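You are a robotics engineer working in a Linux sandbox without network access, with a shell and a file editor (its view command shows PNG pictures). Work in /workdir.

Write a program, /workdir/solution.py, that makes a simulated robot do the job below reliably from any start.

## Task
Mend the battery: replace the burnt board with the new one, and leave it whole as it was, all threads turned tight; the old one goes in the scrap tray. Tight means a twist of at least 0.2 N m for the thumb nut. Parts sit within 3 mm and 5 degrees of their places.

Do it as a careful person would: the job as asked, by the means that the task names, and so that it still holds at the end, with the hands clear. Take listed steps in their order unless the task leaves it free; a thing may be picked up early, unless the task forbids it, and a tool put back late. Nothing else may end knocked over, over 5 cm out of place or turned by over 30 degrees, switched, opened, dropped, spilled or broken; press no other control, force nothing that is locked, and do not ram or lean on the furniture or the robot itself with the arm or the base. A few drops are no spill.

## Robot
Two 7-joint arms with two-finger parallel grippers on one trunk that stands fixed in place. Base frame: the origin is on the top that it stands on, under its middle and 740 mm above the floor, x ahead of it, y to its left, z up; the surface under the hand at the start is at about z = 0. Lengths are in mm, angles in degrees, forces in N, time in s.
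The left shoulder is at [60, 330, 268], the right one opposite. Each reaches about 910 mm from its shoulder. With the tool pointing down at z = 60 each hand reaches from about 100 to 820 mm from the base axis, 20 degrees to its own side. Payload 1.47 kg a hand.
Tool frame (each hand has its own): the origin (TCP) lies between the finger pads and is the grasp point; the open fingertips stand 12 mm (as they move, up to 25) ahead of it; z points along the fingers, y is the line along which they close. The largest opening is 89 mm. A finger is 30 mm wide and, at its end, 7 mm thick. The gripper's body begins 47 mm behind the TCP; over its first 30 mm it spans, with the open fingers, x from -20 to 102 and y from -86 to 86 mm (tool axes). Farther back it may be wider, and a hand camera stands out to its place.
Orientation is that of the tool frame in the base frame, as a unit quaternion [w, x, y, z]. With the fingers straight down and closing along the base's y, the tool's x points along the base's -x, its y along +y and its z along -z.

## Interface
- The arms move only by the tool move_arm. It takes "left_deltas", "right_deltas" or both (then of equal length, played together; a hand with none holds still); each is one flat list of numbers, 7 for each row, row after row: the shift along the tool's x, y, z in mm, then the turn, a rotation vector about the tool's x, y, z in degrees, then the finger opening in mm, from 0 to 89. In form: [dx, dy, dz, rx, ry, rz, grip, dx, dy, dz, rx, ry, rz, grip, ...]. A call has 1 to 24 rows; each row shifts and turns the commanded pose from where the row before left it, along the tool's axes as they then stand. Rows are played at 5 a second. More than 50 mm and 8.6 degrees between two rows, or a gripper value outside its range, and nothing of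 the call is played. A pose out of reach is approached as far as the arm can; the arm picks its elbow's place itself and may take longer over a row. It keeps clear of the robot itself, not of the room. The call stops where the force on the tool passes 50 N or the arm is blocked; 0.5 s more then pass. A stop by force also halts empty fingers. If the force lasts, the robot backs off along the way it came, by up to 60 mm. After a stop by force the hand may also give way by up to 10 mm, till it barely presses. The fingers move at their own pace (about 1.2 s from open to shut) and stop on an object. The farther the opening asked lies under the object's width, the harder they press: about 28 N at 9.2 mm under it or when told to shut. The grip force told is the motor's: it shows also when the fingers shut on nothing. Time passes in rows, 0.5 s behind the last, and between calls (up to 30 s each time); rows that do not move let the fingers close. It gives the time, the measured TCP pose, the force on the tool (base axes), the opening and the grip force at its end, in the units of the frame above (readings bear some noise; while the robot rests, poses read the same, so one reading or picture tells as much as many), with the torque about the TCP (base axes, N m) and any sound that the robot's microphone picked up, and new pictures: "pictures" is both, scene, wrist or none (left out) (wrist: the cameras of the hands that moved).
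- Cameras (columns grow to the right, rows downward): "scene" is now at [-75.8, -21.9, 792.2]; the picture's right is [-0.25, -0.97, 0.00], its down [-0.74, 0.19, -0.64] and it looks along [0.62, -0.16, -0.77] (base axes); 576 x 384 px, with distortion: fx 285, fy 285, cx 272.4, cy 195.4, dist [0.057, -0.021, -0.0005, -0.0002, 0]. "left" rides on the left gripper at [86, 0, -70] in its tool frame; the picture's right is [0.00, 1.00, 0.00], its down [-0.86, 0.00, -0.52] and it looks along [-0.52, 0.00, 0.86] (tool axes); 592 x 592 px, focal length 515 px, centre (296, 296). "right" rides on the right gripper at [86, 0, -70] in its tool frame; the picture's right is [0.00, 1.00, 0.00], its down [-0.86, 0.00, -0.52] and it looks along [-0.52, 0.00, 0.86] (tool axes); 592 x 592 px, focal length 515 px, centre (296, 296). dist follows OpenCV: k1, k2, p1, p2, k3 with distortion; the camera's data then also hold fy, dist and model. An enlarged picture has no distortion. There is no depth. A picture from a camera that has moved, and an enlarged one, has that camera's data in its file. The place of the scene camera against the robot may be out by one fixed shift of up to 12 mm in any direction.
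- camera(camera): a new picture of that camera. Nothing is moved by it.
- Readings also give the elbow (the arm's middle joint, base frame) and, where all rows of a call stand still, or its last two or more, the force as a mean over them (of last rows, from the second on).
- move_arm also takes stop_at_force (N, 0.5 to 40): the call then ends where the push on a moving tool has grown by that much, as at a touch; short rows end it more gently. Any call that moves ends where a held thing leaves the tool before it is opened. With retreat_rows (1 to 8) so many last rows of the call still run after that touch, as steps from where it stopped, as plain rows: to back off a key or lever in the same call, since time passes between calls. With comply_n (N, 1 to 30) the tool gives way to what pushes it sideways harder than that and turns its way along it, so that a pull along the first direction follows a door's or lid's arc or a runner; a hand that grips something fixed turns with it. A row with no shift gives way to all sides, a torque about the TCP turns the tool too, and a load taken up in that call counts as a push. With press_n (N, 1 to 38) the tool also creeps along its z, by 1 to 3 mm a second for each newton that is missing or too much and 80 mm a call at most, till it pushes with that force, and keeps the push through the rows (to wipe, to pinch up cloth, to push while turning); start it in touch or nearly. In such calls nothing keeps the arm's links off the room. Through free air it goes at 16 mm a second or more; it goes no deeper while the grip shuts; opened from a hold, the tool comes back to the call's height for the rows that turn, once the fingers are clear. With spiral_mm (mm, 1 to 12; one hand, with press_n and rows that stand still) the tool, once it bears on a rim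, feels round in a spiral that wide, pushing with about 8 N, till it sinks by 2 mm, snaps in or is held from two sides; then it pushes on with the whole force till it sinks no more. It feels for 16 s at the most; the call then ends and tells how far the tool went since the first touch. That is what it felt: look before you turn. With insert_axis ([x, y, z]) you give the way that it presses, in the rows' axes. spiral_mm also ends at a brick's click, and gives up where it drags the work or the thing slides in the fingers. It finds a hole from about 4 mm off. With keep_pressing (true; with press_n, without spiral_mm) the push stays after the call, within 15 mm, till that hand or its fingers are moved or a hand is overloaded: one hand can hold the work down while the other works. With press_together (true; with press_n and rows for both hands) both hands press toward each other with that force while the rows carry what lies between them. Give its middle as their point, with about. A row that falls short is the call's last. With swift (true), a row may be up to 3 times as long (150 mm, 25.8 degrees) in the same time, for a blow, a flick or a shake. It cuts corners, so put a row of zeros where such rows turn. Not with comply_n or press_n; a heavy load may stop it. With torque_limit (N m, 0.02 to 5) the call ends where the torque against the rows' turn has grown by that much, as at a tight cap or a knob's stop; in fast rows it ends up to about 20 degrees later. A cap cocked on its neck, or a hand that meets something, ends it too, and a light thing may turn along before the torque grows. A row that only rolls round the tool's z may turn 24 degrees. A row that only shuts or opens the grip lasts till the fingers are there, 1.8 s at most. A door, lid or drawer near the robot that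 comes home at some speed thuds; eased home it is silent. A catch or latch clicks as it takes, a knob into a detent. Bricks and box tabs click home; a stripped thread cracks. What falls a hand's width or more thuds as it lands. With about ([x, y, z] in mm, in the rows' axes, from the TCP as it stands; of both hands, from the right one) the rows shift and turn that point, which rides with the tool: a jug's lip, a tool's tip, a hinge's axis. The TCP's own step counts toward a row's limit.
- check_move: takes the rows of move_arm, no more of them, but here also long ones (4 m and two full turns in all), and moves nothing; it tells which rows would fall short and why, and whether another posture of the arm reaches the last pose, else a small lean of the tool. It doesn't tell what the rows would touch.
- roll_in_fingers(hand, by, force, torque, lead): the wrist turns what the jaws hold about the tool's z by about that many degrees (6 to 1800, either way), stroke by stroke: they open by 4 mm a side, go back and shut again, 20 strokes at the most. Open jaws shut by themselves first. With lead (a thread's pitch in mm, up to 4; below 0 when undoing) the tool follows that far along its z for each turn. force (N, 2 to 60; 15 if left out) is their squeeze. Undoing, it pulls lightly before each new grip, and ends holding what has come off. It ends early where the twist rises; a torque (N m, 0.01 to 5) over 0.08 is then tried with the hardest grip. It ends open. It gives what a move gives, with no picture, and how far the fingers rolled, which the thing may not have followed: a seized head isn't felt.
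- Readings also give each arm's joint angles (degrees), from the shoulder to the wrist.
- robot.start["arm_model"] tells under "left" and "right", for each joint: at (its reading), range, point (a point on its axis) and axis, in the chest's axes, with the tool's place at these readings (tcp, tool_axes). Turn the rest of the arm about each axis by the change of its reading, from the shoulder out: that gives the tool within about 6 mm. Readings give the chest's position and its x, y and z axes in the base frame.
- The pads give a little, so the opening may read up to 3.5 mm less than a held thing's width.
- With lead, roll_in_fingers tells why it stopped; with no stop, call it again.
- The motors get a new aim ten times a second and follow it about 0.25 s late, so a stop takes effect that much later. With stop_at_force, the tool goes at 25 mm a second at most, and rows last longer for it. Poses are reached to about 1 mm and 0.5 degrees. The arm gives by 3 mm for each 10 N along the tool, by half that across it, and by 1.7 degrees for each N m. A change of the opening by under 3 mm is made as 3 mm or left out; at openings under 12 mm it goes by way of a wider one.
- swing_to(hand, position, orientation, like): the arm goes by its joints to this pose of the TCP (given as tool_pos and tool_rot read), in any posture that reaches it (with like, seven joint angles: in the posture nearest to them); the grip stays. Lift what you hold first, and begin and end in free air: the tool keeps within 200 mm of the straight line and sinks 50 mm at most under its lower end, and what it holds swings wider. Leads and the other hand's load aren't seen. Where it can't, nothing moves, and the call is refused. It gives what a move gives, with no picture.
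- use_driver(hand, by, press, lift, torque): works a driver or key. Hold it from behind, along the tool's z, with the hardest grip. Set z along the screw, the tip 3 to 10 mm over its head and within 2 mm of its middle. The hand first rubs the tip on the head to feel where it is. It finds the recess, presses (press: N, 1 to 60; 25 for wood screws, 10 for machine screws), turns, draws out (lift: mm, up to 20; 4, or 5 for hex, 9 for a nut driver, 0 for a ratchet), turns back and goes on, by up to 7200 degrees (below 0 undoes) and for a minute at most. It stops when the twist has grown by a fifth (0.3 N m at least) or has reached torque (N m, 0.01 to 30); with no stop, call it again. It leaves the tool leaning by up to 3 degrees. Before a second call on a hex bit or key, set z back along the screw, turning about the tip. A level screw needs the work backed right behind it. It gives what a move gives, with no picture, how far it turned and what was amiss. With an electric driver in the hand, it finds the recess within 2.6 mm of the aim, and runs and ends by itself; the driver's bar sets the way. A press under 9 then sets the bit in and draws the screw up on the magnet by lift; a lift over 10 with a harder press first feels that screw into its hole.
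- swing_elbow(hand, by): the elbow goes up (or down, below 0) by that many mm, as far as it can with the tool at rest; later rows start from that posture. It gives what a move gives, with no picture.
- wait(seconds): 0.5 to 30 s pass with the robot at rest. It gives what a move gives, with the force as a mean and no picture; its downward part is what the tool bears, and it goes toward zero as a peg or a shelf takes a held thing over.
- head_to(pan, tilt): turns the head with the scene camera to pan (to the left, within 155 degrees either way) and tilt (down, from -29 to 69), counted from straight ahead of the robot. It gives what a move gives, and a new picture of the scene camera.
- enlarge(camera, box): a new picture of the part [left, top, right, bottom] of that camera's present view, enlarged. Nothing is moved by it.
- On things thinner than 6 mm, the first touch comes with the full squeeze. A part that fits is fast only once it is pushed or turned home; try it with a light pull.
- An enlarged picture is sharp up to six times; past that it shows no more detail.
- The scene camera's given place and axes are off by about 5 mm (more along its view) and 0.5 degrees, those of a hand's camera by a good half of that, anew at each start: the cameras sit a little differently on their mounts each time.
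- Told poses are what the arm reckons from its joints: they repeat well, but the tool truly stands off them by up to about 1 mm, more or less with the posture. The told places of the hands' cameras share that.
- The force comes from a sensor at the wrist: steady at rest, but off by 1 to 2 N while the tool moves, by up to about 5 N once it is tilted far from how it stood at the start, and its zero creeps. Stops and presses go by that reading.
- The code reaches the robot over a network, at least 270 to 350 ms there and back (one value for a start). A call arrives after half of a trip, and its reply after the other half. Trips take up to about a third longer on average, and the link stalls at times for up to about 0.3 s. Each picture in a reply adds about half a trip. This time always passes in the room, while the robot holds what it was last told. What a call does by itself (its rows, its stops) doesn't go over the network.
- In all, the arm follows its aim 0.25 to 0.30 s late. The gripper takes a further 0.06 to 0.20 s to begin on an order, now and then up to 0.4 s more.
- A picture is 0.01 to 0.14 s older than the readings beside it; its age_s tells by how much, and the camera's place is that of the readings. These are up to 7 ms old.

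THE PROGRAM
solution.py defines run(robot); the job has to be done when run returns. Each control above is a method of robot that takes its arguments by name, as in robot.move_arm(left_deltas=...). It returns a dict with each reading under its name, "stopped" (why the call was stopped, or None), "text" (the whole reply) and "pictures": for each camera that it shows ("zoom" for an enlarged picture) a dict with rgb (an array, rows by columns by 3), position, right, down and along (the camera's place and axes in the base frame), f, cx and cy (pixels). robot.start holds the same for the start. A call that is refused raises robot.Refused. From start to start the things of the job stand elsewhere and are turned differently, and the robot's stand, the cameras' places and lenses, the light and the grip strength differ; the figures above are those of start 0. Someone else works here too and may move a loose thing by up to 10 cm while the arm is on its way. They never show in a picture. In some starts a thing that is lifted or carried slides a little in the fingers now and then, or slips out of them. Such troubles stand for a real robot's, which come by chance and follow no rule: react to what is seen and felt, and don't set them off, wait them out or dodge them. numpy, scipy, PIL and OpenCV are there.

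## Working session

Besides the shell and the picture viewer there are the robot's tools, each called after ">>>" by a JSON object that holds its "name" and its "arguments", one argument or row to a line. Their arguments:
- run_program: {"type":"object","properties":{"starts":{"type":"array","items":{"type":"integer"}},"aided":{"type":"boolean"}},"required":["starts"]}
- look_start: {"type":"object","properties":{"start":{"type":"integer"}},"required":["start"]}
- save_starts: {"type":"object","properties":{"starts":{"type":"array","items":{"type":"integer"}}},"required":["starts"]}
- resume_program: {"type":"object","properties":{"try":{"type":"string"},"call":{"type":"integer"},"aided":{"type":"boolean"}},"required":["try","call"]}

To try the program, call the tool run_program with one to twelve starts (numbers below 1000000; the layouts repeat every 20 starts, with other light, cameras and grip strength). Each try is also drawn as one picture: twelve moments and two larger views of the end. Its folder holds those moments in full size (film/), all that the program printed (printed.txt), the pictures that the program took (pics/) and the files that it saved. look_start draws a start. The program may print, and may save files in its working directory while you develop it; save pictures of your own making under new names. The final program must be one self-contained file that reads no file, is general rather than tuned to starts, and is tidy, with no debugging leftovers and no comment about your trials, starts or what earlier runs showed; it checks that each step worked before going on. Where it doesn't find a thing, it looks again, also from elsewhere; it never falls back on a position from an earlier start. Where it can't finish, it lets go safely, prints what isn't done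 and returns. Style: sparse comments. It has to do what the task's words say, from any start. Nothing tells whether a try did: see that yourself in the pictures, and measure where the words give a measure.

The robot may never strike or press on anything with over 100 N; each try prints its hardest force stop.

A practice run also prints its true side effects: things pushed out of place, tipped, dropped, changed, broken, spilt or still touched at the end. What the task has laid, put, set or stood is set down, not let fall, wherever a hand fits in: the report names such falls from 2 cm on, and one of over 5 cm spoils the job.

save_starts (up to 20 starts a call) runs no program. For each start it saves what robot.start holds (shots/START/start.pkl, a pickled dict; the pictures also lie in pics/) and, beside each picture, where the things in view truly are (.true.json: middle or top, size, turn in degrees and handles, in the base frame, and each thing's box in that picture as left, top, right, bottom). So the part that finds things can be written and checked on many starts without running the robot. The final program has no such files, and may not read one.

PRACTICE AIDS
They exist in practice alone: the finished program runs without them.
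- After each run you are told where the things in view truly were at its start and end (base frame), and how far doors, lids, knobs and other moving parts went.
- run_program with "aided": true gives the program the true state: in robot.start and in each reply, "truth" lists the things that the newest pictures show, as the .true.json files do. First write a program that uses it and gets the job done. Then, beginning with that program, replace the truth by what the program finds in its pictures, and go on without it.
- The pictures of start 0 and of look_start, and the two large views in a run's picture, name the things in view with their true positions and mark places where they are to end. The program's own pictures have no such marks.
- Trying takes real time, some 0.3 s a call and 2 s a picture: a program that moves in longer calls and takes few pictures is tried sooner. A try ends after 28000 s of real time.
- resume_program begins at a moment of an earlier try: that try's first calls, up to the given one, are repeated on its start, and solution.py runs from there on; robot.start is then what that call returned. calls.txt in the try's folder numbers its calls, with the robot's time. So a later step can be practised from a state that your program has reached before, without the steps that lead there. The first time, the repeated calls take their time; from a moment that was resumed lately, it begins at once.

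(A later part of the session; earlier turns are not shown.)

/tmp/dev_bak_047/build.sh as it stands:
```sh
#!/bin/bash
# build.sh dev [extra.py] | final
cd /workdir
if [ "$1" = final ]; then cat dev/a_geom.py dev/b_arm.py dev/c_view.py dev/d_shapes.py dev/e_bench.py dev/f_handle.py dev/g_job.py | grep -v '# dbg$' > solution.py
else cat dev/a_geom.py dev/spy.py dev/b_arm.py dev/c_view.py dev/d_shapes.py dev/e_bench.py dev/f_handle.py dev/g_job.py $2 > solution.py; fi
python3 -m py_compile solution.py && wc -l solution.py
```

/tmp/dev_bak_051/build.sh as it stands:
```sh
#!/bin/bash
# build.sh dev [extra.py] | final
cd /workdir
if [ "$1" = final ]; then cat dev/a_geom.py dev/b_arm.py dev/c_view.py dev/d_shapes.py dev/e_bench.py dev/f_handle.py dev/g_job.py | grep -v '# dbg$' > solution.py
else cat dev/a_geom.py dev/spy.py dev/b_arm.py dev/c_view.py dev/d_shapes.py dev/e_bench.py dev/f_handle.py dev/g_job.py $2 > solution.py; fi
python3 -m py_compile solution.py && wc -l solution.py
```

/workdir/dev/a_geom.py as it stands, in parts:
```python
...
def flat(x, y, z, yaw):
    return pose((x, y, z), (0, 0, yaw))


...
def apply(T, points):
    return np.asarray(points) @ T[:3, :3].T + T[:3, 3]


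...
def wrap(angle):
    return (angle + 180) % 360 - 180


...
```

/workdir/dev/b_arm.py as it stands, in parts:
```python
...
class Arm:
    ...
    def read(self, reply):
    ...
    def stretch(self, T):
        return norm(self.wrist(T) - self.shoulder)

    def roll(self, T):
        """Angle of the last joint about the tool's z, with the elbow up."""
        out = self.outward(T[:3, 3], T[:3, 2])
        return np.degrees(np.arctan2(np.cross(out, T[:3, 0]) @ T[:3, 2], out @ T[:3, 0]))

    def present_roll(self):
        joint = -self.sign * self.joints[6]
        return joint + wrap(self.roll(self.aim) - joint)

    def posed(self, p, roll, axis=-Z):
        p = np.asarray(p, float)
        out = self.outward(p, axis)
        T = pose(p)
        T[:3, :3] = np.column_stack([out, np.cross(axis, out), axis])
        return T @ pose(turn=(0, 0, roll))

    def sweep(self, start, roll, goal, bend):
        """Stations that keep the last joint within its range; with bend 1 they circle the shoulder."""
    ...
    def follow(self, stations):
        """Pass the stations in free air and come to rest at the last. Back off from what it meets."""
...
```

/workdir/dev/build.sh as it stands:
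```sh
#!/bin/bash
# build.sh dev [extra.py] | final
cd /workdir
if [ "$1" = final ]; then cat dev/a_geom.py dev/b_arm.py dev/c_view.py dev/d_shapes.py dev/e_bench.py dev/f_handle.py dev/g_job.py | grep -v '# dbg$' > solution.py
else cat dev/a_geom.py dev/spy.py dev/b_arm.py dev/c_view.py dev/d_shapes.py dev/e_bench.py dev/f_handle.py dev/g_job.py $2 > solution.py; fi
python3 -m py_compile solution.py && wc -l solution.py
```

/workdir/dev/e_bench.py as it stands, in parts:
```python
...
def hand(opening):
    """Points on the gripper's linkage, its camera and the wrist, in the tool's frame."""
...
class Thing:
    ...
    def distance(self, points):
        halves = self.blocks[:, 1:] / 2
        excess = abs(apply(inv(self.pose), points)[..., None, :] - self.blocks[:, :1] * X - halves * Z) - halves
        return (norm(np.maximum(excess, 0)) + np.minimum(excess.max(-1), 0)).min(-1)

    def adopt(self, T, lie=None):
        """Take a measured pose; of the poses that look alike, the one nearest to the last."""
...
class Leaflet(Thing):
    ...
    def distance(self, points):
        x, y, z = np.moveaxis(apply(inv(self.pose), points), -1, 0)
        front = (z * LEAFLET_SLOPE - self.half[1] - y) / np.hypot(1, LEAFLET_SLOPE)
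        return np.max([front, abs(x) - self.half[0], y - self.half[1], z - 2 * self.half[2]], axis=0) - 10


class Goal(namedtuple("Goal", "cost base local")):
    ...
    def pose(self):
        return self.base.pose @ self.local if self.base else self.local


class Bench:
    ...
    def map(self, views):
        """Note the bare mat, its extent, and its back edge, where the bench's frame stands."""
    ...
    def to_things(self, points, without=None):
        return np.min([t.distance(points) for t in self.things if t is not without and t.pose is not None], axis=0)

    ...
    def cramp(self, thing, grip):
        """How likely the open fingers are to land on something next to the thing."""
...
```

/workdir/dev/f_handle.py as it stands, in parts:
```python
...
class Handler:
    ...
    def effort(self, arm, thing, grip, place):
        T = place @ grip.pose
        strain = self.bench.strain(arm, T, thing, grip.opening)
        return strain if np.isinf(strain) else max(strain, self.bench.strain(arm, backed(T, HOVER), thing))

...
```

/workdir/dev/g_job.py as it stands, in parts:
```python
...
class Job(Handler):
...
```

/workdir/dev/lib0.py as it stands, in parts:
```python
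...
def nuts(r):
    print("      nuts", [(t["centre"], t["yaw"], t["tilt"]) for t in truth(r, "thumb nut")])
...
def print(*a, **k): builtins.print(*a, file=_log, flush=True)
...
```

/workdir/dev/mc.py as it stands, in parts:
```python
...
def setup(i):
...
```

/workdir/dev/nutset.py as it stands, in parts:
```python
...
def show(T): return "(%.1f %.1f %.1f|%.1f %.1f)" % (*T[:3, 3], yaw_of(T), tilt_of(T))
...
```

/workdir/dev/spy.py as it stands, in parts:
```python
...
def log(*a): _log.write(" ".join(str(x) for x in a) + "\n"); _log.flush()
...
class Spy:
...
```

```bash
cd /workdir; grep -E "spot|calibrated|back" runs/055_start438/log.txt | cut -c1-160; grep -A14 "^#137 " runs/055_start438/log.txt | cut -c1-150; echo; for s in 430; do echo "=== $s"; grep -vE "^ *sight|^      T " runs/055_start$s/log.txt | awk '/DROPPED/{f=1} f' | grep -E "DROPPED|seen|way|spot|MISS|put|check . .*short|leant|BUMP" | tail -50 | cut -c1-200; done; python3 - <<'E'
import re,glob
for f in sorted(glob.glob('/workdir/runs/0[345]*/log.txt')):
    m=[tuple(map(int,q.split(','))) for q in re.findall(r' q\[([-\d,]+)\]',open(f).read())]
    if m and min(q[5] for q in m)<8: print(f.split('/')[-2],'minJ6',min(q[5] for q in m),'flipped',sum(abs(q[4])>90 and q[5]<0 for q in m))
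E
```

```text
   spot pack 0.93 (266.7 153.3 0.0|-91.3 0.0)
   back 468.0676663387055 ['left', 'right']
   spot leaflet 0.97 (508.0 104.0 0.0|-90.7 0.0)
   spot scrap tray 0.98 (156.0 -72.0 0.0|91.7 0.0)
   spot new board 0.43 (714.7 151.7 0.0|89.1 0.0)
   spot new board 0.89 (229.3 429.0 0.0|-143.5 0.0)
   calibrated left (260.2 160.3 -0.0|-89.9 0.1) 0.95 [ 0.07  1.99 -7.83] [-0.15 -0.18 -0.22]
   calibrated right (260.6 159.7 0.0|-89.9 0.0) 0.97 [ 1.72  2.15 -0.94] [ 0.2   0.05 -0.18]
Traceback (most recent call last):
#137 move_ R {'pictures': 'wrist'} t311 n1 g89.0 p[261.3,59.1,239.9] yaw-177.4 tilt0.1 q[8,-10,51,121,8,65,-127] F[0.3,0.1,-0.2] Mz0.00 gap88.7/0 
   sight thumb nut 0 (389.2 152.7 0.0|30.9 0.0) (393.7 151.6 0.0|30.8 0.0) 0.80 0.44
   sight thumb nut 0 (389.2 152.7 0.0|30.9 0.0) (393.0 151.1 0.9|30.8 0.7) 0.80 0.44
   sight thumb nut 1 (389.2 152.7 0.0|30.9 0.0) (393.9 152.6 0.0|30.9 0.0) 0.15 0.44
   sight thumb nut 1 (389.2 152.7 0.0|30.9 0.0) (393.2 152.2 1.2|30.9 0.5) 0.15 0.44
   sight thumb nut 2 (378.2 150.7 0.0|22.0 0.0) (390.6 149.4 0.0|31.0 0.0) 0.54 -0.07
   sight thumb nut 2 (378.2 150.7 0.0|22.0 0.0) (388.1 148.7 2.7|32.7 5.4) 0.53 -0.01
   sight thumb nut 2 (377.2 145.7 0.0|60.0 0.0) (391.0 148.7 0.0|53.0 0.0) 0.47 0.02
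   sight thumb nut 2 (377.2 145.7 0.0|60.0 0.0) (387.5 146.7 4.9|53.1 5.7) 0.49 0.03
   sight thumb nut 2 (385.2 149.7 0.0|159.7 0.0) (389.8 150.8 -0.0|157.6 0.0) 0.55 0.30
   sight thumb nut 2 (385.2 149.7 0.0|159.7 0.0) (391.1 150.6 -2.5|157.7 7.5) 0.65 0.30
   sight thumb nut 2 (385.2 148.7 0.0|-162.4 0.0) (390.5 149.5 0.0|-152.3 0.0) 0.63 0.26
   sight thumb nut 2 (385.2 148.7 0.0|-162.4 0.0) (389.4 149.1 1.1|-152.6 1.7) 0.64 0.26
   sight thumb nut 2 (378.2 151.7 0.0|-62.7 0.0) (383.8 155.0 0.0|-58.3 0.0) 0.21 0.43
   sight thumb nut 2 (378.2 151.7 0.0|-62.7 0.0) (382.6 153.4 1.5|-57.1 2.1) 0.25 0.41

=== 430
   MISSING thumb nut
   seen thumb nut 0.74 (547.7 -52.9 71.8|-118.9 0.0) 2
   seen thumb nut 0.74 (547.9 -53.5 72.0|-118.7 0.0) 2
   seen thumb nut 0.74 (547.9 -53.5 72.0|-118.7 0.0) 2
   seen thumb nut 0.74 (547.9 -53.5 72.0|-118.7 0.0) 2
   seen thumb nut 0.90 (547.1 -53.0 72.0|-117.7 0.0) 2
   way thumb nut right 25.9 grip 180/20 (540.0 -220.0 0.0|90.0 0.0) rolls -38 112 stretch 417 445 z 156
   seen thumb nut 0.87 (548.5 -52.9 72.0|-118.0 0.0) 2
   way thumb nut right 25.9 grip 180/20 (540.0 -220.0 0.0|90.0 0.0) rolls -38 112 stretch 418 445 z 156
   put thumb nut [0. 0. 0.] height -0.24
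   seen thumb nut 0.65 (539.8 -219.7 0.0|90.8 0.0) 2
   seen thumb nut 0.79 (539.7 -218.8 0.0|89.4 0.0) 2
   way thumb nut right 1.2 grip 0/35 (540.0 -220.0 0.0|-0.0 0.0) rolls -95 12 stretch 405 507 z 94
   seen thumb nut 0.78 (541.4 -219.1 0.1|90.2 0.0) 2
   way thumb nut right 1.2 grip 0/35 (540.0 -220.0 0.0|-0.0 0.0) rolls -96 12 stretch 409 507 z 94
   put thumb nut [0. 0. 0.] height 0.82
   seen thumb nut 1.00 (536.3 -218.8 0.0|-0.0 0.0) 0
   DROPPED thumb nut [612.7, -127.6, 148.3] [([535.0, -219.0, 8.0], 0), ([248.0, -213.0, 13.0], 90)]
   MISSING thumb nut
   seen thumb nut -0.88 (641.5 -39.4 57.2|-0.0 0.0) 0
   seen thumb nut -0.88 (641.5 -39.4 57.2|-0.0 0.0) 0
   seen thumb nut -0.26 (529.8 -222.2 0.0|-7.1 0.0) 2
   seen thumb nut -0.26 (529.8 -222.2 0.0|-7.1 0.0) 2
   seen thumb nut -0.26 (529.8 -222.2 0.0|-7.1 0.0) 2
   seen thumb nut -0.26 (529.8 -222.2 0.0|-7.1 0.0) 2
   spot thumb nut 0.65 (112.0 -280.0 0.0|0.0 0.0)
#230 check R right hand would fall short: row 9, 10 (row 9: the arm would meet the robot's body; short by 40.0 mm and 5.0 degrees; no clear posture reaches the last pose from here)
#231 check R right hand would fall short: row 9, 10 (row 9: the arm would meet the robot's body; short by 38.0 mm and 1.0 degrees; no clear posture reaches the last pose from here)
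#232 check R right hand would fall short: row 9, 10 (row 9: the arm would meet the robot's body; short by 35.0 mm and 7.0 degrees; no clear posture reaches the last pose from here)
#233 check R right hand would fall short: row 10 (row 10: the arm would meet the robot's body; short by 84.0 mm and 0.0 degrees; no clear posture reaches the last pose from here)
   seen thumb nut -0.88 (640.5 -39.1 58.1|-0.0 0.0) 0
#235 check R right hand would fall short: row 9, 10 (row 9: the arm would meet the robot's body; short by 66.0 mm and 38.0 degrees; no clear posture reaches the last pose from here)
#236 check R right hand would fall short: row 9, 10 (row 9: the arm would meet the robot's body; short by 56.0 mm and 28.0 degrees; no clear posture reaches the last pose from here)
#237 check R right hand would fall short: row 9, 10 (row 9: the arm would meet the robot's body; short by 53.0 mm and 34.0 degrees; no clear posture reaches the last pose from here)
#238 check R right hand would fall short: row 10 (row 10: the arm would meet the robot's body; short by 98.0 mm and 0.0 degrees; no clear posture reaches the last pose from here)
#239 check R right hand would fall short: row 9, 10 (row 9: the arm would meet the robot's body; short by 33.0 mm and 12.0 degrees; no clear posture reaches the last pose from here)
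#240 check R right hand would fall short: row 9, 10 (row 9: the arm would meet the robot's body; short by 32.0 mm and 9.0 degrees; no clear posture reaches the last pose from here)
#241 check R right hand would fall short: row 9, 10 (row 9: the arm would meet the robot's body; short by 32.0 mm and 14.0 degrees; no clear posture reaches the last pose from here)
#242 check R right hand would fall short: row 10 (row 10: the arm would meet the robot's body; short by 81.0 mm and 0.0 degrees; no clear posture reaches the last pose from here)
   seen thumb nut -0.73 (641.3 -38.9 74.0|-0.0 0.0) 0
   seen thumb nut 0.72 (108.3 -274.4 -0.4|-66.6 6.9) 2
   seen thumb nut 0.72 (108.3 -274.4 -0.4|-66.6 6.9) 2
   way thumb nut right 22.2 grip 0/40 (260.0 -220.0 0.0|120.0 0.0) rolls 150 -125 stretch 155 214 z None
   way thumb nut right 22.2 grip 0/40 (260.0 -220.0 0.0|-60.0 0.0) rolls 150 124 stretch 155 208 z 85
#251 check R right hand would fall short: row 5, 6, 7, 8, 9, 10, 11, 12, 13, 14, 15, 18 (row 5: the arm would meet the robot's body; short by 11.0 mm and 9.0 degrees; another posture of the arm reache
#252 check R right hand would fall short: row 5, 6, 7, 8, 9, 10, 11, 12, 13, 14, 15, 18 (row 5: the arm would meet the robot's body; short by 9.0 mm and 8.0 degrees; another posture of the arm reaches
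#253 check R right hand would fall short: row 6, 7, 8, 9, 10, 11, 12, 13, 14, 15, 16, 18 (row 6: the arm would meet the robot's body; short by 17.0 mm and 18.0 degrees; another posture of the arm reac
#254 check R right hand would fall short: row 8, 9, 10, 11, 12, 13, 14, 15, 16, 17, 18 (row 8: the arm would meet the robot's body; short by 12.0 mm and 18.0 degrees; another posture of the arm reache
    way = self.take(thing, final)
    way = self.approach(thing, goals)
031_start131 minJ6 -36 flipped 0
031_start200 minJ6 4 flipped 0
032_start209 minJ6 -6 flipped 0
032_start215 minJ6 -5 flipped 0
034_start234 minJ6 4 flipped 0
034_start237 minJ6 2 flipped 0
039_start402 minJ6 1 flipped 0
040_start307 minJ6 7 flipped 0
041_start356 minJ6 5 flipped 0
044_start370 minJ6 6 flipped 0
047_start380 minJ6 6 flipped 0
050_start390 minJ6 5 flipped 0
050_start393 minJ6 0 flipped 0
050_start394 minJ6 -30 flipped 0
050_start395 minJ6 -7 flipped 0
050_start396 minJ6 -11 flipped 0
050_start420 minJ6 -4 flipped 1
051_start393 minJ6 -42 flipped 0
055_start426 minJ6 -90 flipped 270
055_start427 minJ6 -81 flipped 48
055_start429 minJ6 -33 flipped 0
055_start431 minJ6 -3 flipped 2
055_start432 minJ6 -22 flipped 0
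```

```bash
cd /workdir; f=runs/055_start426/log.txt; n=$(grep -nE "q\[[-0-9]+,[-0-9]+,[-0-9]+,[-0-9]+,-?(9[1-9]|1[0-9][0-9]),-" $f | head -1 | cut -d: -f1); sed -n "$((n-45)),$((n+12))p" $f | grep -vE "^ *sight|^      T " | cut -c1-190; echo ...; grep -vE "^ *sight|^      T " $f | awk '/== fit the hatch/{f=1} f' | grep -E "DROPPED|seen|way|spot|MISS|put|leant|BUMP" | head -30 | cut -c1-170
```

```text
#219 move_ L  t450 n2 g36.0 p[809.7,103.2,64.4] yaw17.5 tilt35.3 q[39,64,-32,65,5,29,44] F[-0.7,0.3,0.4] Mz-0.03 gap36.0/0 
#220 move_ L  t451 n2 g36.0 p[811.5,101.8,63.4] yaw17.8 tilt35.0 q[39,64,-31,65,5,29,44] F[-1.2,0.4,0.2] Mz-0.04 gap36.0/0 
#221 move_ L  t452 n2 g36.0 p[810.6,102.9,62.4] yaw17.8 tilt35.0 q[39,64,-31,65,5,28,44] F[-0.8,0.3,0.1] Mz-0.02 gap36.0/0 
#222 move_ L  t454 n2 g36.0 p[810.6,101.8,63.3] yaw17.8 tilt35.0 q[39,64,-31,65,5,29,44] F[-0.8,0.4,-0.1] Mz-0.03 gap36.0/0 
#223 move_ L {'stop_at_force': 8} t457 n9 g36.0 p[830.0,108.8,32.8] yaw17.8 tilt35.0 q[35,71,-30,55,6,30,44] F[-0.9,0.6,-0.2] Mz-0.04 gap36.0/0 
#224 move_ L  t458 n1 g17.0 p[830.0,108.6,33.2] yaw17.8 tilt35.0 q[35,71,-30,55,6,30,44] F[-0.6,0.4,0.0] Mz-0.03 gap16.8/0 
#225 move_ L  t460 n1 g36.0 p[830.0,108.6,33.2] yaw17.8 tilt35.0 q[35,71,-30,55,6,30,44] F[-0.8,0.3,0.1] Mz-0.03 gap36.0/0 
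#226 move_ L  t461 n3 g36.0 p[791.1,96.5,91.0] yaw17.8 tilt35.1 q[44,58,-34,73,7,28,43] F[-0.7,0.2,0.1] Mz-0.02 gap36.0/0 
   MISSING new board
#227 move_ L  t463 n3 g36.0 p[791.7,95.9,130.7] yaw17.8 tilt35.0 q[44,55,-35,72,6,32,42] F[-0.7,0.3,0.0] Mz-0.02 gap36.0/0 
#228 check L ok
#229 move_ L {'pictures': 'wrist'} t465 n1 g89.0 p[791.7,96.0,130.5] yaw17.8 tilt35.0 q[44,55,-35,72,6,32,42] F[-0.6,0.4,0.0] Mz-0.03 gap88.5/0 
   seen new board 1.00 (895.9 145.8 0.3|104.9 0.0) 0
   way new board left 15.0 grip -90/57 (420.0 220.0 0.0|30.0 0.0) rolls -62 102 stretch 633 215 z 85
#230 check L ok
#231 move_ L  t470 n6 g60.0 p[830.5,129.0,69.8] yaw14.8 tilt57.1 q[51,73,-51,77,4,2,58] F[-0.8,0.0,0.2] Mz0.00 gap59.7/0 
#232 move_ L {'pictures': 'wrist'} t471 n1 g60.0 p[830.5,129.2,69.9] yaw14.8 tilt57.0 q[51,73,-51,77,4,2,58] F[-0.8,0.4,0.0] Mz-0.04 gap59.7/0 
   seen new board 1.00 (895.7 145.4 0.3|104.9 0.0) 0
   way new board left 15.0 grip -90/57 (420.0 220.0 0.0|30.0 0.0) rolls -62 102 stretch 633 215 z 85
#233 check L ok
#234 move_ L  t473 n2 g36.0 p[858.2,136.7,51.4] yaw15.0 tilt57.0 q[44,79,-50,66,4,5,58] F[-0.8,0.2,0.2] Mz-0.02 gap35.7/0 
#235 move_ L  t474 n2 g36.0 p[859.0,135.2,50.4] yaw14.8 tilt57.0 q[44,79,-50,65,5,5,58] F[-0.9,0.3,0.0] Mz-0.03 gap35.7/0 
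#236 move_ L  t476 n2 g36.0 p[859.0,135.1,49.3] yaw14.9 tilt57.0 q[44,79,-50,65,5,5,58] F[-0.8,0.3,0.0] Mz-0.03 gap35.7/0 
#237 move_ L  t477 n2 g36.0 p[858.6,135.6,50.5] yaw14.8 tilt57.0 q[44,79,-50,66,5,5,58] F[-0.7,0.1,0.1] Mz-0.01 gap35.7/0 
#238 move_ L {'stop_at_force': 8} t480 n10 g36.0 p[887.7,143.6,30.5] yaw14.8 tilt57.0 q[35,87,-49,48,4,11,59] F[-1.0,0.2,-0.1] Mz-0.02 gap35.7/0 
#239 move_ L  t481 n1 g17.0 p[887.6,143.1,30.7] yaw14.8 tilt57.0 q[35,86,-49,48,4,11,59] F[-0.6,0.1,0.0] Mz-0.01 gap30.0/28 
#240 move_ L {'stop_at_force': 12} t483 n5 g17.0 p[887.2,143.3,51.2] yaw14.8 tilt57.0 q[36,83,-48,52,4,11,57] F[-0.7,0.3,-0.3] Mz-0.03 gap30.0/28 
#241 move_ L  t485 n2 g17.0 p[887.4,143.1,86.1] yaw14.9 tilt57.0 q[38,78,-47,55,4,11,54] F[-0.6,0.3,-0.4] Mz-0.02 gap30.0/28 
#242 check L ok
#243 move_ L  t492 n23 g17.0 p[385.4,277.2,69.4] yaw-60.2 tilt56.9 q[1,40,-35,152,-86,-79,-6] F[-0.5,0.4,0.1] Mz0.03 gap16.8/0 
   DROPPED new board [385.4, 277.2, 69.4] [([387.0, 265.0, 8.0], 0)]
   MISSING new board
#244 move_ L  t493 n2 g17.0 p[385.3,277.5,109.2] yaw-60.4 tilt56.9 q[3,30,-40,153,-92,-75,1] F[-0.2,0.6,0.0] Mz0.00 gap16.8/0 
#245 check L ok
#246 move_ L  t497 n13 g89.0 p[389.4,270.6,239.8] yaw-104.5 tilt0.3 q[81,40,-102,115,-139,-78,41] F[-0.6,0.3,0.1] Mz0.01 gap88.5/0 
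#247 move_ L {'pictures': 'wrist'} t498 n1 g89.0 p[389.3,270.7,239.7] yaw-104.5 tilt0.2 q[81,40,-102,115,-139,-78,41] F[-0.6,0.4,0.0] Mz0.00 gap88.5/0 
   seen new board 1.00 (387.0 265.4 0.2|30.5 0.0) 0
   way new board left 0.6 grip 180/0 (530.7 40.2 50.0|-180.0 0.0) rolls 138 -32 stretch 257 480 z 148
#248 swing L {'by': 300} t501 n0 g p[389.5,270.9,239.9] yaw-104.5 tilt0.2 q[77,8,-73,111,-170,-66,75] F[-0.3,0.4,0.1] Mz0.00 gap88.5/0 left hand out of reach, approached as far as the arm ca
#249 check L left hand would fall short: row 13, 14, 15 (row 13: joint 6, 7 at its end (1 is at the shoulder); short by 10.0 mm and 5.0 degrees; another posture of the arm reaches the last p
#250 check L left hand would fall short: row 13, 14, 15 (row 13: joint 6, 7 at its end (1 is at the shoulder); short by 10.0 mm and 5.0 degrees; another posture of the arm reaches the last p
...
   way hatch left 0.0 grip 180/0 (530.5 40.8 68.0|179.9 0.0) rolls 22 -31 stretch 494 482 z 154
   way hatch left 3.1 grip 0/0 (530.5 40.8 68.0|179.9 0.0) rolls -158 149 stretch 494 482 z 152
   way hatch left 7.4 grip 180/0 (620.0 240.0 0.0|149.9 0.0) rolls 22 21 stretch 494 491 z 100
   way hatch left 7.4 grip 180/0 (640.0 240.0 0.0|149.9 0.0) rolls 22 21 stretch 494 511 z 100
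   way hatch left 8.4 grip 180/0 (620.0 240.0 0.0|149.9 0.0) rolls 22 21 stretch 494 491 z 106
   way hatch left 8.4 grip 90/0 (620.0 240.0 0.0|149.9 0.0) rolls 112 111 stretch 494 491 z 100
   way hatch left 8.4 grip -90/0 (620.0 240.0 0.0|149.9 0.0) rolls -68 -69 stretch 494 491 z 100
   way hatch left 8.4 grip 180/0 (640.0 240.0 0.0|149.9 0.0) rolls 22 21 stretch 494 511 z 106
   way hatch left 8.4 grip 90/0 (640.0 240.0 0.0|149.9 0.0) rolls 112 111 stretch 494 511 z 100
   way hatch left 8.4 grip -90/0 (640.0 240.0 0.0|149.9 0.0) rolls -68 -69 stretch 494 511 z 100
   way hatch left 8.7 grip 180/20 (620.0 240.0 0.0|149.9 0.0) rolls 28 26 stretch 418 415 z 99
   seen hatch 1.00 (622.4 243.1 -0.0|149.0 0.0) 0
   way hatch left 8.7 grip 180/20 (620.0 240.0 0.0|149.9 0.0) rolls 28 26 stretch 417 415 z 99
   put hatch [0. 0. 0.] height -0.32
   seen hatch 1.00 (620.9 240.0 -0.3|149.8 0.0) 0
   way hatch left 0.0 grip 180/0 (530.5 40.8 68.0|179.9 0.0) rolls 21 -31 stretch 492 482 z 154
   way hatch left 3.2 grip 0/0 (530.5 40.8 68.0|179.9 0.0) rolls -159 149 stretch 492 482 z 152
   way hatch left 7.4 grip 180/0 (620.0 240.0 0.0|149.9 0.0) rolls 21 21 stretch 492 491 z 100
   seen hatch 1.00 (620.8 240.1 -0.0|149.8 0.0) 0
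   way hatch left 7.4 grip 180/0 (620.0 240.0 0.0|149.9 0.0) rolls 21 21 stretch 492 491 z 100
   put hatch [0. 0. 0.] height -0.07
   seen hatch 1.00 (619.6 239.5 -0.1|149.7 0.0) 0
   way hatch left 0.0 grip 180/0 (530.5 40.8 68.0|179.9 0.0) rolls 21 -31 stretch 491 482 z 154
   way hatch left 3.2 grip 0/0 (530.5 40.8 68.0|179.9 0.0) rolls -159 149 stretch 491 482 z 152
   way hatch left 7.4 grip 180/0 (620.0 240.0 0.0|149.9 0.0) rolls 21 21 stretch 491 491 z 100
   seen hatch 1.00 (619.5 239.5 -0.1|149.7 0.1) 0
   way hatch left 7.4 grip 180/0 (620.0 240.0 0.0|149.9 0.0) rolls 21 21 stretch 491 491 z 100
   DROPPED hatch [620.4, 239.8, 45.5] [([620.0, 240.0, 10.0], 0)]
   MISSING hatch
   seen hatch 1.00 (619.6 240.5 -0.3|150.2 0.0) 0
```

```bash
cd /workdir; echo == 425; grep -vE "^ *sight|^      T " runs/055_start425/log.txt | awk '/== fit the hatch/{f=1} f' | grep -E "DROPPED|seen|way|spot|MISS|put|check . .*short|leant|BUMP|stopped" | tail -30 | cut -c1-200; echo == 428;  grep -vE "^ *sight|^      T " runs/055_start428/log.txt | awk '/DROPPED/{f=1} f' | grep -E "DROPPED|seen|way|spot|MISS|put|check . .*short|leant|BUMP|stopped" | tail -70 | cut -c1-200
```

```text
== 425
   way hatch right 0.0 grip 0/0 (571.0 -40.4 68.0|-0.1 0.0) rolls 43 30 stretch 335 517 z 154
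   seen hatch 0.99 (460.9 -238.8 -0.5|150.2 0.1) 0
   way hatch right 0.0 grip 0/0 (571.0 -40.4 68.0|-0.1 0.0) rolls 43 30 stretch 335 517 z 154
   DROPPED hatch [546.8, -93.7, 163.5] [([561.0, -165.0, 21.0], 7)]
   MISSING hatch
   seen hatch 0.86 (559.8 -161.7 0.0|0.9 0.0) 1
    way = self.take(thing, final)
    way = self.approach(thing, goals)
== 428
   DROPPED thumb nut [320.6, -25.3, 152.6] [([400.0, 40.0, 8.0], 0), ([329.0, -51.0, 13.0], 90)]
   MISSING thumb nut
   seen thumb nut 0.90 (327.0 -49.9 0.0|3.7 0.0) 2
   way thumb nut left 38.8 grip 180/20 (460.0 160.0 0.0|60.0 0.0) rolls 128 107 stretch 443 379 z 210
   seen thumb nut 0.90 (325.9 -50.7 0.1|2.6 0.0) 2
   way thumb nut left 38.8 grip 180/20 (460.0 160.0 0.0|60.0 0.0) rolls 129 107 stretch 444 379 z 210
#133 move_ L {'stop_at_force': 8} t314 n10 g36.2 p[333.5,-50.3,39.8] yaw-177.1 tilt19.9 q[71,27,-25,114,31,57,-151] F[-0.9,-0.4,0.9] Mz-0.03 gap35.9/0 stopped in row 10 (left hand): TOUCH
   MISSING thumb nut
   seen thumb nut 0.82 (326.0 -50.8 -0.0|2.2 0.0) 2
   way thumb nut left 41.0 grip 180/20 (460.0 160.0 0.0|-90.0 0.0) rolls 130 -122 stretch 445 403 z 270
   seen thumb nut 0.79 (326.2 -50.7 -0.0|1.9 0.0) 2
   way thumb nut left 41.0 grip 180/20 (460.0 160.0 0.0|-90.0 0.0) rolls 130 -122 stretch 445 403 z 270
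#148 move_ L {'stop_at_force': 8} t339 n9 g36.2 p[334.3,-51.0,39.5] yaw-177.7 tilt20.3 q[71,28,-25,114,32,58,-152] F[-0.5,-0.7,0.4] Mz-0.04 gap35.7/0 stopped in row 9 (left hand): TOUCH
   MISSING thumb nut
   seen thumb nut 0.82 (326.0 -50.7 -0.0|2.4 0.0) 2
   way thumb nut left 45.0 grip 180/20 (460.0 160.0 0.0|-90.0 0.0) rolls 129 -122 stretch 445 403 z 270
   seen thumb nut 0.82 (326.0 -50.6 0.0|2.9 0.0) 2
   way thumb nut left 45.0 grip 180/20 (460.0 160.0 0.0|-90.0 0.0) rolls 129 -122 stretch 444 403 z 270
#161 move_ L {'stop_at_force': 8} t362 n10 g36.2 p[334.7,-50.3,39.5] yaw-177.1 tilt20.1 q[71,28,-25,114,32,57,-151] F[-0.7,-0.1,0.2] Mz-0.03 gap35.9/0 stopped in row 10 (left hand): TOUCH
   MISSING thumb nut
   seen thumb nut 0.82 (326.1 -50.5 -0.0|2.7 0.0) 2
   way thumb nut left 49.1 grip 180/20 (460.0 160.0 0.0|-90.0 0.0) rolls 129 -122 stretch 444 403 z 270
   seen thumb nut 0.73 (326.1 -50.6 -0.0|2.5 0.0) 2
   way thumb nut left 49.1 grip 180/20 (460.0 160.0 0.0|-90.0 0.0) rolls 129 -122 stretch 444 403 z 270
#174 move_ L {'stop_at_force': 8} t385 n9 g36.2 p[334.4,-50.3,39.5] yaw-177.5 tilt20.3 q[71,28,-25,114,32,58,-152] F[-0.6,0.0,0.5] Mz-0.03 gap35.9/1 stopped in row 9 (left hand): TOUCH
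   MISSING thumb nut
   seen thumb nut 0.82 (326.4 -50.7 -0.0|2.9 0.0) 2
   way thumb nut left 53.0 grip 180/20 (460.0 160.0 0.0|-90.0 0.0) rolls 129 -122 stretch 444 403 z 270
   seen thumb nut 0.86 (325.9 -50.5 -0.1|2.6 0.0) 2
   way thumb nut left 53.0 grip 180/20 (460.0 160.0 0.0|-90.0 0.0) rolls 129 -122 stretch 444 403 z 270
#187 move_ L {'stop_at_force': 8} t408 n9 g36.2 p[334.3,-50.1,39.7] yaw-177.3 tilt20.3 q[71,28,-26,114,32,58,-152] F[-0.4,0.0,0.5] Mz-0.04 gap35.9/1 stopped in row 9 (left hand): TOUCH
   MISSING thumb nut
   seen thumb nut 0.84 (326.0 -50.7 -0.0|2.1 0.0) 2
   way thumb nut left 56.9 grip 180/20 (460.0 160.0 0.0|-90.0 0.0) rolls 130 -122 stretch 445 403 z 270
   seen thumb nut 0.85 (326.1 -50.7 -0.0|2.7 0.0) 2
   way thumb nut left 56.9 grip 180/20 (460.0 160.0 0.0|-90.0 0.0) rolls 129 -122 stretch 444 403 z 270
#202 move_ L {'stop_at_force': 8} t434 n9 g36.2 p[333.8,-49.9,39.6] yaw-177.4 tilt19.9 q[72,28,-26,114,32,58,-151] F[-0.6,0.2,0.6] Mz-0.03 gap35.9/1 stopped in row 9 (left hand): TOUCH
   MISSING thumb nut
   seen thumb nut 0.84 (326.1 -50.5 -0.0|2.1 0.0) 2
   way thumb nut left 60.8 grip 180/20 (460.0 160.0 0.0|-90.0 0.0) rolls 130 -122 stretch 445 403 z 270
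   seen thumb nut 0.85 (326.0 -50.7 -0.0|2.7 0.0) 2
   way thumb nut left 60.8 grip 180/20 (460.0 160.0 0.0|-90.0 0.0) rolls 129 -122 stretch 444 403 z 270
#217 move_ L {'stop_at_force': 8} t459 n9 g36.2 p[334.3,-50.2,39.6] yaw-177.2 tilt20.0 q[72,28,-26,114,32,58,-151] F[-0.3,-0.1,0.3] Mz-0.03 gap35.9/0 stopped in row 9 (left hand): TOUCH
   MISSING thumb nut
   seen thumb nut 0.82 (326.1 -50.8 -0.0|2.1 0.0) 2
   way thumb nut left 64.8 grip 180/20 (460.0 160.0 0.0|-90.0 0.0) rolls 130 -122 stretch 445 403 z 270
   seen thumb nut 0.87 (326.1 -50.6 0.0|2.4 0.0) 2
   way thumb nut left 64.8 grip 180/20 (460.0 160.0 0.0|-90.0 0.0) rolls 129 -122 stretch 444 403 z 270
#231 move_ L {'stop_at_force': 8} t483 n9 g36.2 p[334.0,-50.8,39.6] yaw-177.6 tilt20.2 q[72,28,-26,114,32,58,-152] F[-0.6,-0.2,0.7] Mz-0.02 gap35.9/0 stopped in row 9 (left hand): TOUCH
   MISSING thumb nut
   seen thumb nut 0.81 (326.0 -50.7 -0.0|2.1 0.0) 2
   way thumb nut left 68.9 grip 180/20 (460.0 160.0 0.0|-90.0 0.0) rolls 130 -122 stretch 445 403 z 270
   seen thumb nut 0.84 (326.0 -50.7 -0.0|2.6 0.0) 2
   way thumb nut left 68.9 grip 180/20 (460.0 160.0 0.0|-90.0 0.0) rolls 129 -122 stretch 444 403 z 270
#246 move_ L {'stop_at_force': 8} t508 n10 g36.2 p[334.7,-49.8,39.5] yaw-177.6 tilt19.9 q[73,28,-27,114,33,58,-152] F[-0.8,0.0,0.4] Mz-0.03 gap35.9/0 stopped in row 10 (left hand): TOUCH
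   MISSING thumb nut
   seen thumb nut 0.84 (326.1 -50.7 -0.1|2.1 0.0) 2
   way thumb nut left 72.8 grip 180/20 (460.0 160.0 0.0|-90.0 0.0) rolls 130 -122 stretch 445 403 z 270
   seen thumb nut 0.86 (326.2 -50.7 -0.0|2.8 0.0) 2
   way thumb nut left 72.8 grip 180/20 (460.0 160.0 0.0|-90.0 0.0) rolls 129 -122 stretch 444 403 z 270
#259 move_ L {'stop_at_force': 8} t530 n9 g36.2 p[334.7,-50.0,39.4] yaw-176.9 tilt19.9 q[73,28,-28,114,33,58,-152] F[-0.6,-0.1,0.5] Mz-0.04 gap36.8/0 stopped in row 9 (left hand): TOUCH
   MISSING thumb nut
   seen thumb nut 0.80 (325.9 -50.5 -0.0|3.2 0.0) 2
   way thumb nut left 77.5 grip 180/20 (460.0 160.0 0.0|-90.0 0.0) rolls 129 -122 stretch 443 403 z 270
   seen thumb nut 0.87 (325.9 -50.6 -0.0|2.6 0.0) 2
   way thumb nut left 77.5 grip 180/20 (460.0 160.0 0.0|-90.0 0.0) rolls 129 -122 stretch 444 403 z 270
#274 move_ L {'stop_at_force': 8} t555 n9 g36.2 p[334.7,-50.8,39.1] yaw-177.3 tilt20.1 q[74,29,-28,114,33,59,-152] F[-0.7,0.0,0.4] Mz-0.03 gap35.9/1 stopped in row 9 (left hand): TOUCH
   MISSING thumb nut
   seen thumb nut 0.80 (326.2 -50.7 -0.0|3.3 0.0) 2
```

```bash
cd /workdir; grep -E "spot|calibrated" runs/055_start428/log.txt | cut -c1-120 | head; dev/build.sh dev; cat > tmp/t.py <<'E'
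import sys,json; sys.path.insert(0,'/workdir/dev')
from mc import *
for lay,T,lie,other,leaf in ((8,flat(326,-50.7,0,2.5),2,flat(400,40,0,0),None),(18,flat(393.7,151.6,0,0),0,flat(160,121,0,0),flat(502,110.5,0,-90.7))):
    j,b=setup(lay); nut=b.nuts[1]; b.nuts[0].pose=other; nut.adopt(T,nut.lies[lie])
    if leaf is not None: b.leaflet.pose=leaf
    print('layout',lay,show(b.leaflet.pose),show(b.pack.pose),'to things',b.to_things(apply(nut.pose,nut.hull),nut).min())
    for a in j.arms:
        for g in nut.lie.spare_grips:
            T=nut.pose@g.pose; body=apply(T,hand(g.opening))
            ds=[(t.distance(body).min(),t.name,t.distance(body).argmin()) for t in b.things if t is not nut]
            d=min(ds); 
            if abs(a.roll(T))<168 and d[0]>-12: print(a.side,show(T),'eff %.1f cramp %.1f roll %.0f str %.0f'%(j.effort(a,nut,g,nut.pose),b.cramp(nut,g),a.roll(T),a.stretch(T)),'%.0f'%d[0],d[1],hand(g.opening)[d[2]].round())
E
python3 tmp/t.py
```

```text
   spot pack 0.95 (266.7 -30.7 0.0|-91.3 0.0)
   spot leaflet 0.95 (524.0 -224.0 0.0|-77.3 0.0)
   spot scrap tray 0.96 (260.0 -288.0 0.0|68.8 0.0)
   spot new board 0.88 (281.3 199.3 0.0|-22.6 0.0)
   calibrated left (259.8 -39.9 0.0|-90.0 0.1) 0.94 [ 0.45 -3.84  2.42] [ 0.15 -0.   -0.02]
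   calibrated right (260.7 -40.0 0.0|-89.9 0.1) 0.93 [-2.36  0.37  3.2 ] [ 0.03  0.19 -0.11]
1803 solution.py
layout 8 (518.0 -229.0 0.0|-79.0 0.0) (260.0 -40.0 0.0|-90.0 0.0) to things -5.554678916313492
left (328.0 -50.6 27.5|2.5 0.0) eff inf cramp 14.0 roll -57 str 390 -12 leaflet [102.   0. -47.]
left (324.8 -50.8 31.2|2.5 20.0) eff inf cramp 11.2 roll -69 str 350 -10 pack [-20. -38. -25.]
left (328.0 -50.6 27.5|-177.5 0.0) eff inf cramp 14.0 roll 123 str 390 -6 pack [ 75. -35. -47.]
left (331.2 -50.5 31.2|-177.5 20.0) eff 1.6 cramp 21.4 roll 129 str 444 13 pack [ 20.  38. -25.]
left (328.0 -50.6 27.5|92.5 0.0) eff inf cramp 14.0 roll -147 str 390 -12 pack [ 20. -33. -25.]
left (328.1 -53.9 31.2|92.5 20.0) eff inf cramp 23.7 roll -151 str 469 -10 pack [-20. -47. -36.]
left (328.0 -50.6 27.5|-87.5 0.0) eff inf cramp 14.0 roll 33 str 390 -12 pack [-20.  33. -25.]
left (328.1 -53.9 31.2|-87.5 20.0) eff inf cramp 23.7 roll 29 str 469 -10 pack [ 20.  47. -36.]
right (328.0 -50.6 27.5|2.5 0.0) eff inf cramp 14.0 roll 44 str 311 -12 leaflet [102.   0. -47.]
right (324.8 -50.8 31.2|2.5 20.0) eff inf cramp 11.2 roll 56 str 256 -10 pack [-20. -38. -25.]
right (328.0 -50.6 27.5|-177.5 0.0) eff inf cramp 14.0 roll -136 str 311 -6 pack [ 75. -35. -47.]
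right (331.2 -50.5 31.2|-177.5 20.0) eff 2.4 cramp 21.4 roll -142 str 382 13 pack [ 20.  38. -25.]
right (328.0 -50.6 27.5|92.5 0.0) eff inf cramp 14.0 roll -46 str 311 -12 pack [ 20. -33. -25.]
right (328.1 -53.9 31.2|92.5 20.0) eff inf cramp 23.7 roll -59 str 259 -10 pack [-20. -47. -36.]
right (328.0 -50.6 27.5|-87.5 0.0) eff inf cramp 14.0 roll 134 str 311 -12 pack [-20.  33. -25.]
right (328.1 -53.9 31.2|-87.5 20.0) eff inf cramp 23.7 roll 121 str 259 -10 pack [ 20.  47. -36.]
layout 18 (502.0 110.5 0.0|-90.7 0.0) (260.0 160.0 0.0|-90.0 0.0) to things -10.748085342629981
left (393.7 151.6 27.0|180.0 0.0) eff inf cramp 22.4 roll 152 str 302 2 hatch [102. -35. -47.]
left (393.7 151.6 27.0|-150.0 0.0) eff inf cramp 32.7 roll 122 str 302 -7 leaflet [-20. -66. -47.]
left (390.5 151.6 30.2|0.0 20.0) eff inf cramp 21.2 roll -38 str 232 -11 leaflet [102.  35. -47.]
left (387.6 151.6 30.4|0.0 40.0) eff inf cramp 18.3 roll -61 str 194 -5 pack [-48.   0. -77.]
left (388.4 148.5 30.4|30.0 40.0) eff inf cramp 27.8 roll -91 str 252 0 pack [-34. -34. -77.]
left (392.1 148.8 30.2|60.0 20.0) eff inf cramp 33.5 roll -101 str 310 -9 leaflet [ 20.  66. -47.]
left (390.6 146.3 30.4|60.0 40.0) eff inf cramp 29.8 roll -111 str 336 -1 leaflet [ 20.  66. -47.]
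left (392.1 154.4 30.2|-60.0 20.0) eff inf cramp 33.6 roll 43 str 235 -8 leaflet [ 20. -66. -47.]
left (390.6 156.9 30.4|-60.0 40.0) eff inf cramp 29.9 roll 66 str 198 0 leaflet [ 20. -66. -47.]
left (388.4 154.7 30.4|-30.0 40.0) eff inf cramp 27.5 roll 5 str 183 0 pack [-34.  34. -77.]
right (393.7 151.6 27.0|150.0 0.0) eff inf cramp 32.3 roll -95 str 510 -6 leaflet [-20.  66. -47.]
right (393.7 151.6 27.0|180.0 0.0) eff inf cramp 22.4 roll -125 str 510 2 hatch [102. -35. -47.]
right (393.7 151.6 27.0|-150.0 0.0) eff inf cramp 32.7 roll -155 str 510 -7 leaflet [-20. -66. -47.]
right (390.5 151.6 30.2|0.0 20.0) eff inf cramp 21.2 roll 65 str 466 -11 leaflet [102.  35. -47.]
right (387.6 151.6 30.4|0.0 40.0) eff inf cramp 18.3 roll 78 str 440 -5 pack [-48.   0. -77.]
right (388.4 148.5 30.4|30.0 40.0) eff inf cramp 27.8 roll 45 str 388 0 pack [-34. -34. -77.]
right (392.1 148.8 30.2|60.0 20.0) eff inf cramp 33.5 roll -6 str 428 -9 leaflet [ 20.  66. -47.]
right (390.6 146.3 30.4|60.0 40.0) eff inf cramp 29.8 roll -9 str 376 -1 leaflet [ 20.  66. -47.]
right (392.1 154.4 30.2|-60.0 20.0) eff inf cramp 33.6 roll 121 str 554 -8 leaflet [ 20. -66. -47.]
right (390.6 156.9 30.4|-60.0 40.0) eff inf cramp 29.9 roll 123 str 604 0 leaflet [ 20. -66. -47.]
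right (388.4 154.7 30.4|-30.0 40.0) eff inf cramp 27.5 roll 102 str 522 0 pack [-34.  34. -77.]
```

```bash
cd /workdir; cat dev/spy.py; cat > tmp/x.py <<'E'


def run(robot):
    robot = Spy(robot); job = Job(robot)
    arm = job.arms[1]
    def swing(T, like):
        x, y, z, w = Rotation.from_matrix(T[:3, :3]).as_quat().tolist()
        try:
            r = robot.swing_to(hand=arm.side, position=T[:3, 3].tolist(), orientation=[w, x, y, z], like=[float(v) for v in like])
            arm.read(r); arm.aim = arm.tool; print("OK", arm.joints, r["text"][:300]); return True
        except robot.Refused as e:
            print("REFUSED", like, e)
    for z, r in ((330, 300), (370, 380), (300, 450), (300, 230)):
        for roll in (90, -60):
            T = arm.posed(apply(flat(*arm.shoulder[:2], 0, 0), (r, 0, z)), roll)
            arm.follow(arm.sweep(arm.aim, arm.present_roll(), T, 0))
            q = list(arm.joints); print(z, r, roll, q)
            if swing(T, [*q[:4], 175, -q[5], wrap(q[6] + 180)]):
                swing(T, [0, -20, 0, 110, 0, 85, -arm.sign * roll])
E
dev/build.sh dev tmp/x.py
```

```text
_log = open("log.txt", "w")
np.set_printoptions(precision=2, suppress=True, linewidth=250)
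def log(*a): _log.write(" ".join(str(x) for x in a) + "\n"); _log.flush()
import traceback
def show(T): return "(%.1f %.1f %.1f|%.1f %.1f)" % (*T[:3, 3], yaw_of(T), tilt_of(T))
class Spy:
    def __init__(s, robot):
        s._r = robot; s.start = robot.start; s.Refused = robot.Refused; s.n = 0; s.truth = robot.start.get("truth", []); s.last = None
    def __getattr__(s, name):
        def call(**k):
            s.n += 1
            try: r = getattr(s._r, name)(**k)
            except s.Refused as e: log("#%d %s REFUSED %s" % (s.n, name, str(e)[:200])); raise
            s.truth = r.get("truth", s.truth)
            side = "left" if ("left_deltas" in k or k.get("hand") == "left" or k.get("camera") == "left") else "right"
            opts = {a: b for a, b in k.items() if "deltas" not in a and a != "hand"}
            extra = " / ".join(l for l in r["text"].split("\n") if not l.startswith(("left_", "right_", "chest", "head pan", "clock", "left joints", "right joints", "stops so far")))
            extra = extra.replace("; the commanded pose now lies on the row's line, as far along as the tool got", "").replace("the force on the tool changed by as much as was asked", "TOUCH")
            t = ""
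            if side + "_tool_pos" in r and name != "camera":
                w, x, y, z = r[side + "_tool_rot"]; R = Rotation.from_quat([x, y, z, w]).as_matrix()
                d = k.get(side + "_deltas", [])
                t = "t%.0f n%d g%s p%s yaw%.1f tilt%.1f q%s F%s Mz%.2f gap%.1f/%.0f" % (r["clock"], len(d) // 7, d[-1] if d else "", r[side + "_tool_pos"], np.degrees(np.arctan2(R[1, 0], R[0, 0])), tilt_of(R), [int(v) for v in r[side + "_joint angles"]], r[side + "_force"], r[side + "_moment"][2], r[side + "_finger_gap"], r[side + "_grip_force"])
            if name == "check_move": log("#%d check %s %s" % (s.n, side[0].upper(), "ok" if "fall short" not in r["text"] else extra[:330])); return r
            log("#%d %s %s %s %s %s" % (s.n, name[:5], side[0].upper(), opts or "", t.replace(", ", ","), extra[:260]))
            cur = {str((x["name"][:7], x["centre"], x["yaw"], x["tilt"])).replace(" ", "").replace(".0", "").replace("'", "") for x in s.truth if "centre" in x}
            if s.last is not None and cur - s.last: log("      T", *sorted(cur - s.last))
            s.last = cur if s.last is None else cur | {c for c in s.last if c[:8] not in {d[:8] for d in cur}}
            return r
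        return call
1822 solution.py
```

>>> {"name": "run_program", "arguments": {
  "starts": [431],
  "aided": true
}}

```text
start 431: the program ran to its end; ended at 126 s after 24 calls; force stops 0; side effects: none; picture: runs/056_start431/film.png
truly, at the start (base frame, mm): service hatch middle [260.0, 230.0, 79.0], turned -90.0 degrees; thumb nut middle [260.0, 300.0, 79.0], turned -90.0 degrees; thumb nut middle [260.0, 160.0, 79.0], turned -90.0 degrees; scrap top [164.0, -11.0, 4.0], turned -116.0 degrees; leaflet middle [512.0, 282.0, 133.0], turned -92.0 degrees; scooter pack middle [260.0, 260.0, 44.0], turned -90.0 degrees; scrap tray middle [164.0, -11.0, 15.0], turned -116.0 degrees
truly, at the end (base frame, mm): service hatch middle [260.0, 230.0, 79.0], turned -90.0 degrees; thumb nut middle [260.0, 300.0, 79.0], turned -90.0 degrees; thumb nut middle [260.0, 160.0, 79.0], turned -90.0 degrees; scrap top [164.0, -11.0, 4.0], turned -116.0 degrees; leaflet middle [512.0, 282.0, 133.0], turned -92.0 degrees; scooter pack middle [260.0, 260.0, 44.0], turned -90.0 degrees
26.7, 14.5, 72.4, 142.3]
left_elbow: [62.0, 246.9, 554.0]
right_too
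300 450 90 [-14.6, -5.7, 13.9, 111.2, 1.6, 74.5, 88.4]
OK [-33.1, 35.6, 59.9, 72.4, 149.6, -87.9, -67.4] clock: 83.4
left_tool_pos: [410.6, 491.8, 275.2]
left_tool_rot: [0.0, 0.0, 1.0, 0.001]
left_force: [0.2, -0.1, 0.0]
left_moment: [0.02, 0.03, 0.0]
left_finger_gap: 88.8
left_grip_force: 0.0
left_joint angles: [-68.5, -23.0, 37.7, 126.7, 14.5, 72.4, 142.3]
left_elbow: [62.0, 246.9, 554.0]
right_tool_
OK [-14.3, -6.1, 13.5, 111.6, 1.7, 74.2, 88.7] clock: 88.4
left_tool_pos: [410.6, 491.8, 275.2]
left_tool_rot: [0.0, 0.0, 1.0, 0.001]
left_force: [0.5, -0.2, -0.1]
left_moment: [0.03, 0.06, 0.0]
left_finger_gap: 88.8
left_grip_force: 0.0
left_joint angles: [-68.5, -23.0, 37.7, 126.7, 14.5, 72.4, 142.3]
left_elbow: [62.0, 246.9, 554.0]
right_tool
300 450 -60 [-6.5, -5.7, 6.4, 111.3, 0.2, 74.5, -60.6]
OK [-26.0, 31.3, 44.9, 71.0, 158.4, -86.0, 136.1] clock: 98.4
left_tool_pos: [410.6, 491.8, 275.2]
left_tool_rot: [0.0, 0.001, 1.0, 0.0]
left_force: [0.4, -0.2, -0.1]
left_moment: [0.03, 0.06, 0.0]
left_finger_gap: 88.8
left_grip_force: 0.0
left_joint angles: [-68.5, -23.0, 37.6, 126.7, 14.4, 72.4, 142.3]
left_elbow: [62.0, 246.9, 554.0]
right_tool
OK [11.8, -5.7, -11.2, 111.2, -1.2, 74.5, -59.1] clock: 104.8
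left_tool_pos: [410.6, 491.9, 275.2]
left_tool_rot: [0.0, 0.0, 1.0, 0.001]
left_force: [0.4, -0.2, -0.2]
left_moment: [0.04, 0.06, 0.0]
left_finger_gap: 88.8
left_grip_force: 0.1
left_joint angles: [-68.5, -23.0, 37.6, 126.7, 14.4, 72.4, 142.3]
left_elbow: [62.0, 246.9, 554.0]
right_too
300 230 90 [-14.0, -51.9, 9.0, 145.0, 7.2, 86.3, 81.1]
OK [19.3, -19.7, -13.9, 124.2, 175.3, -74.8, -82.6] clock: 115.2
left_tool_pos: [410.5, 491.9, 275.2]
left_tool_rot: [0.0, 0.0, 1.0, 0.001]
left_force: [0.5, -0.2, -0.3]
left_moment: [0.03, 0.07, 0.0]
left_finger_gap: 88.8
left_grip_force: 0.1
left_joint angles: [-68.5, -23.0, 37.6, 126.7, 14.4, 72.3, 142.4]
left_elbow: [61.9, 247.2, 554.0]
right_too
OK [-27.8, -53.9, 17.2, 144.3, 14.0, 88.5, 72.2] clock: 120.7
left_tool_pos: [410.6, 491.8, 275.2]
left_tool_rot: [0.0, 0.0, 1.0, 0.001]
left_force: [0.5, -0.2, -0.3]
left_moment: [0.03, 0.07, 0.0]
left_finger_gap: 88.8
left_grip_force: 0.2
left_joint angles: [-68.5, -23.0, 37.6, 126.7, 14.4, 72.3, 142.4]
left_elbow: [61.8, 247.9, 554.0]
right_too
300 230 -60 [18.5, -52.0, -11.7, 144.5, -9.3, 87.1, -48.4]
REFUSED [18.5, -52.0, -11.7, 144.5, 175, -87.1, 131.60000000000002] it found no way there; nothing moved
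```

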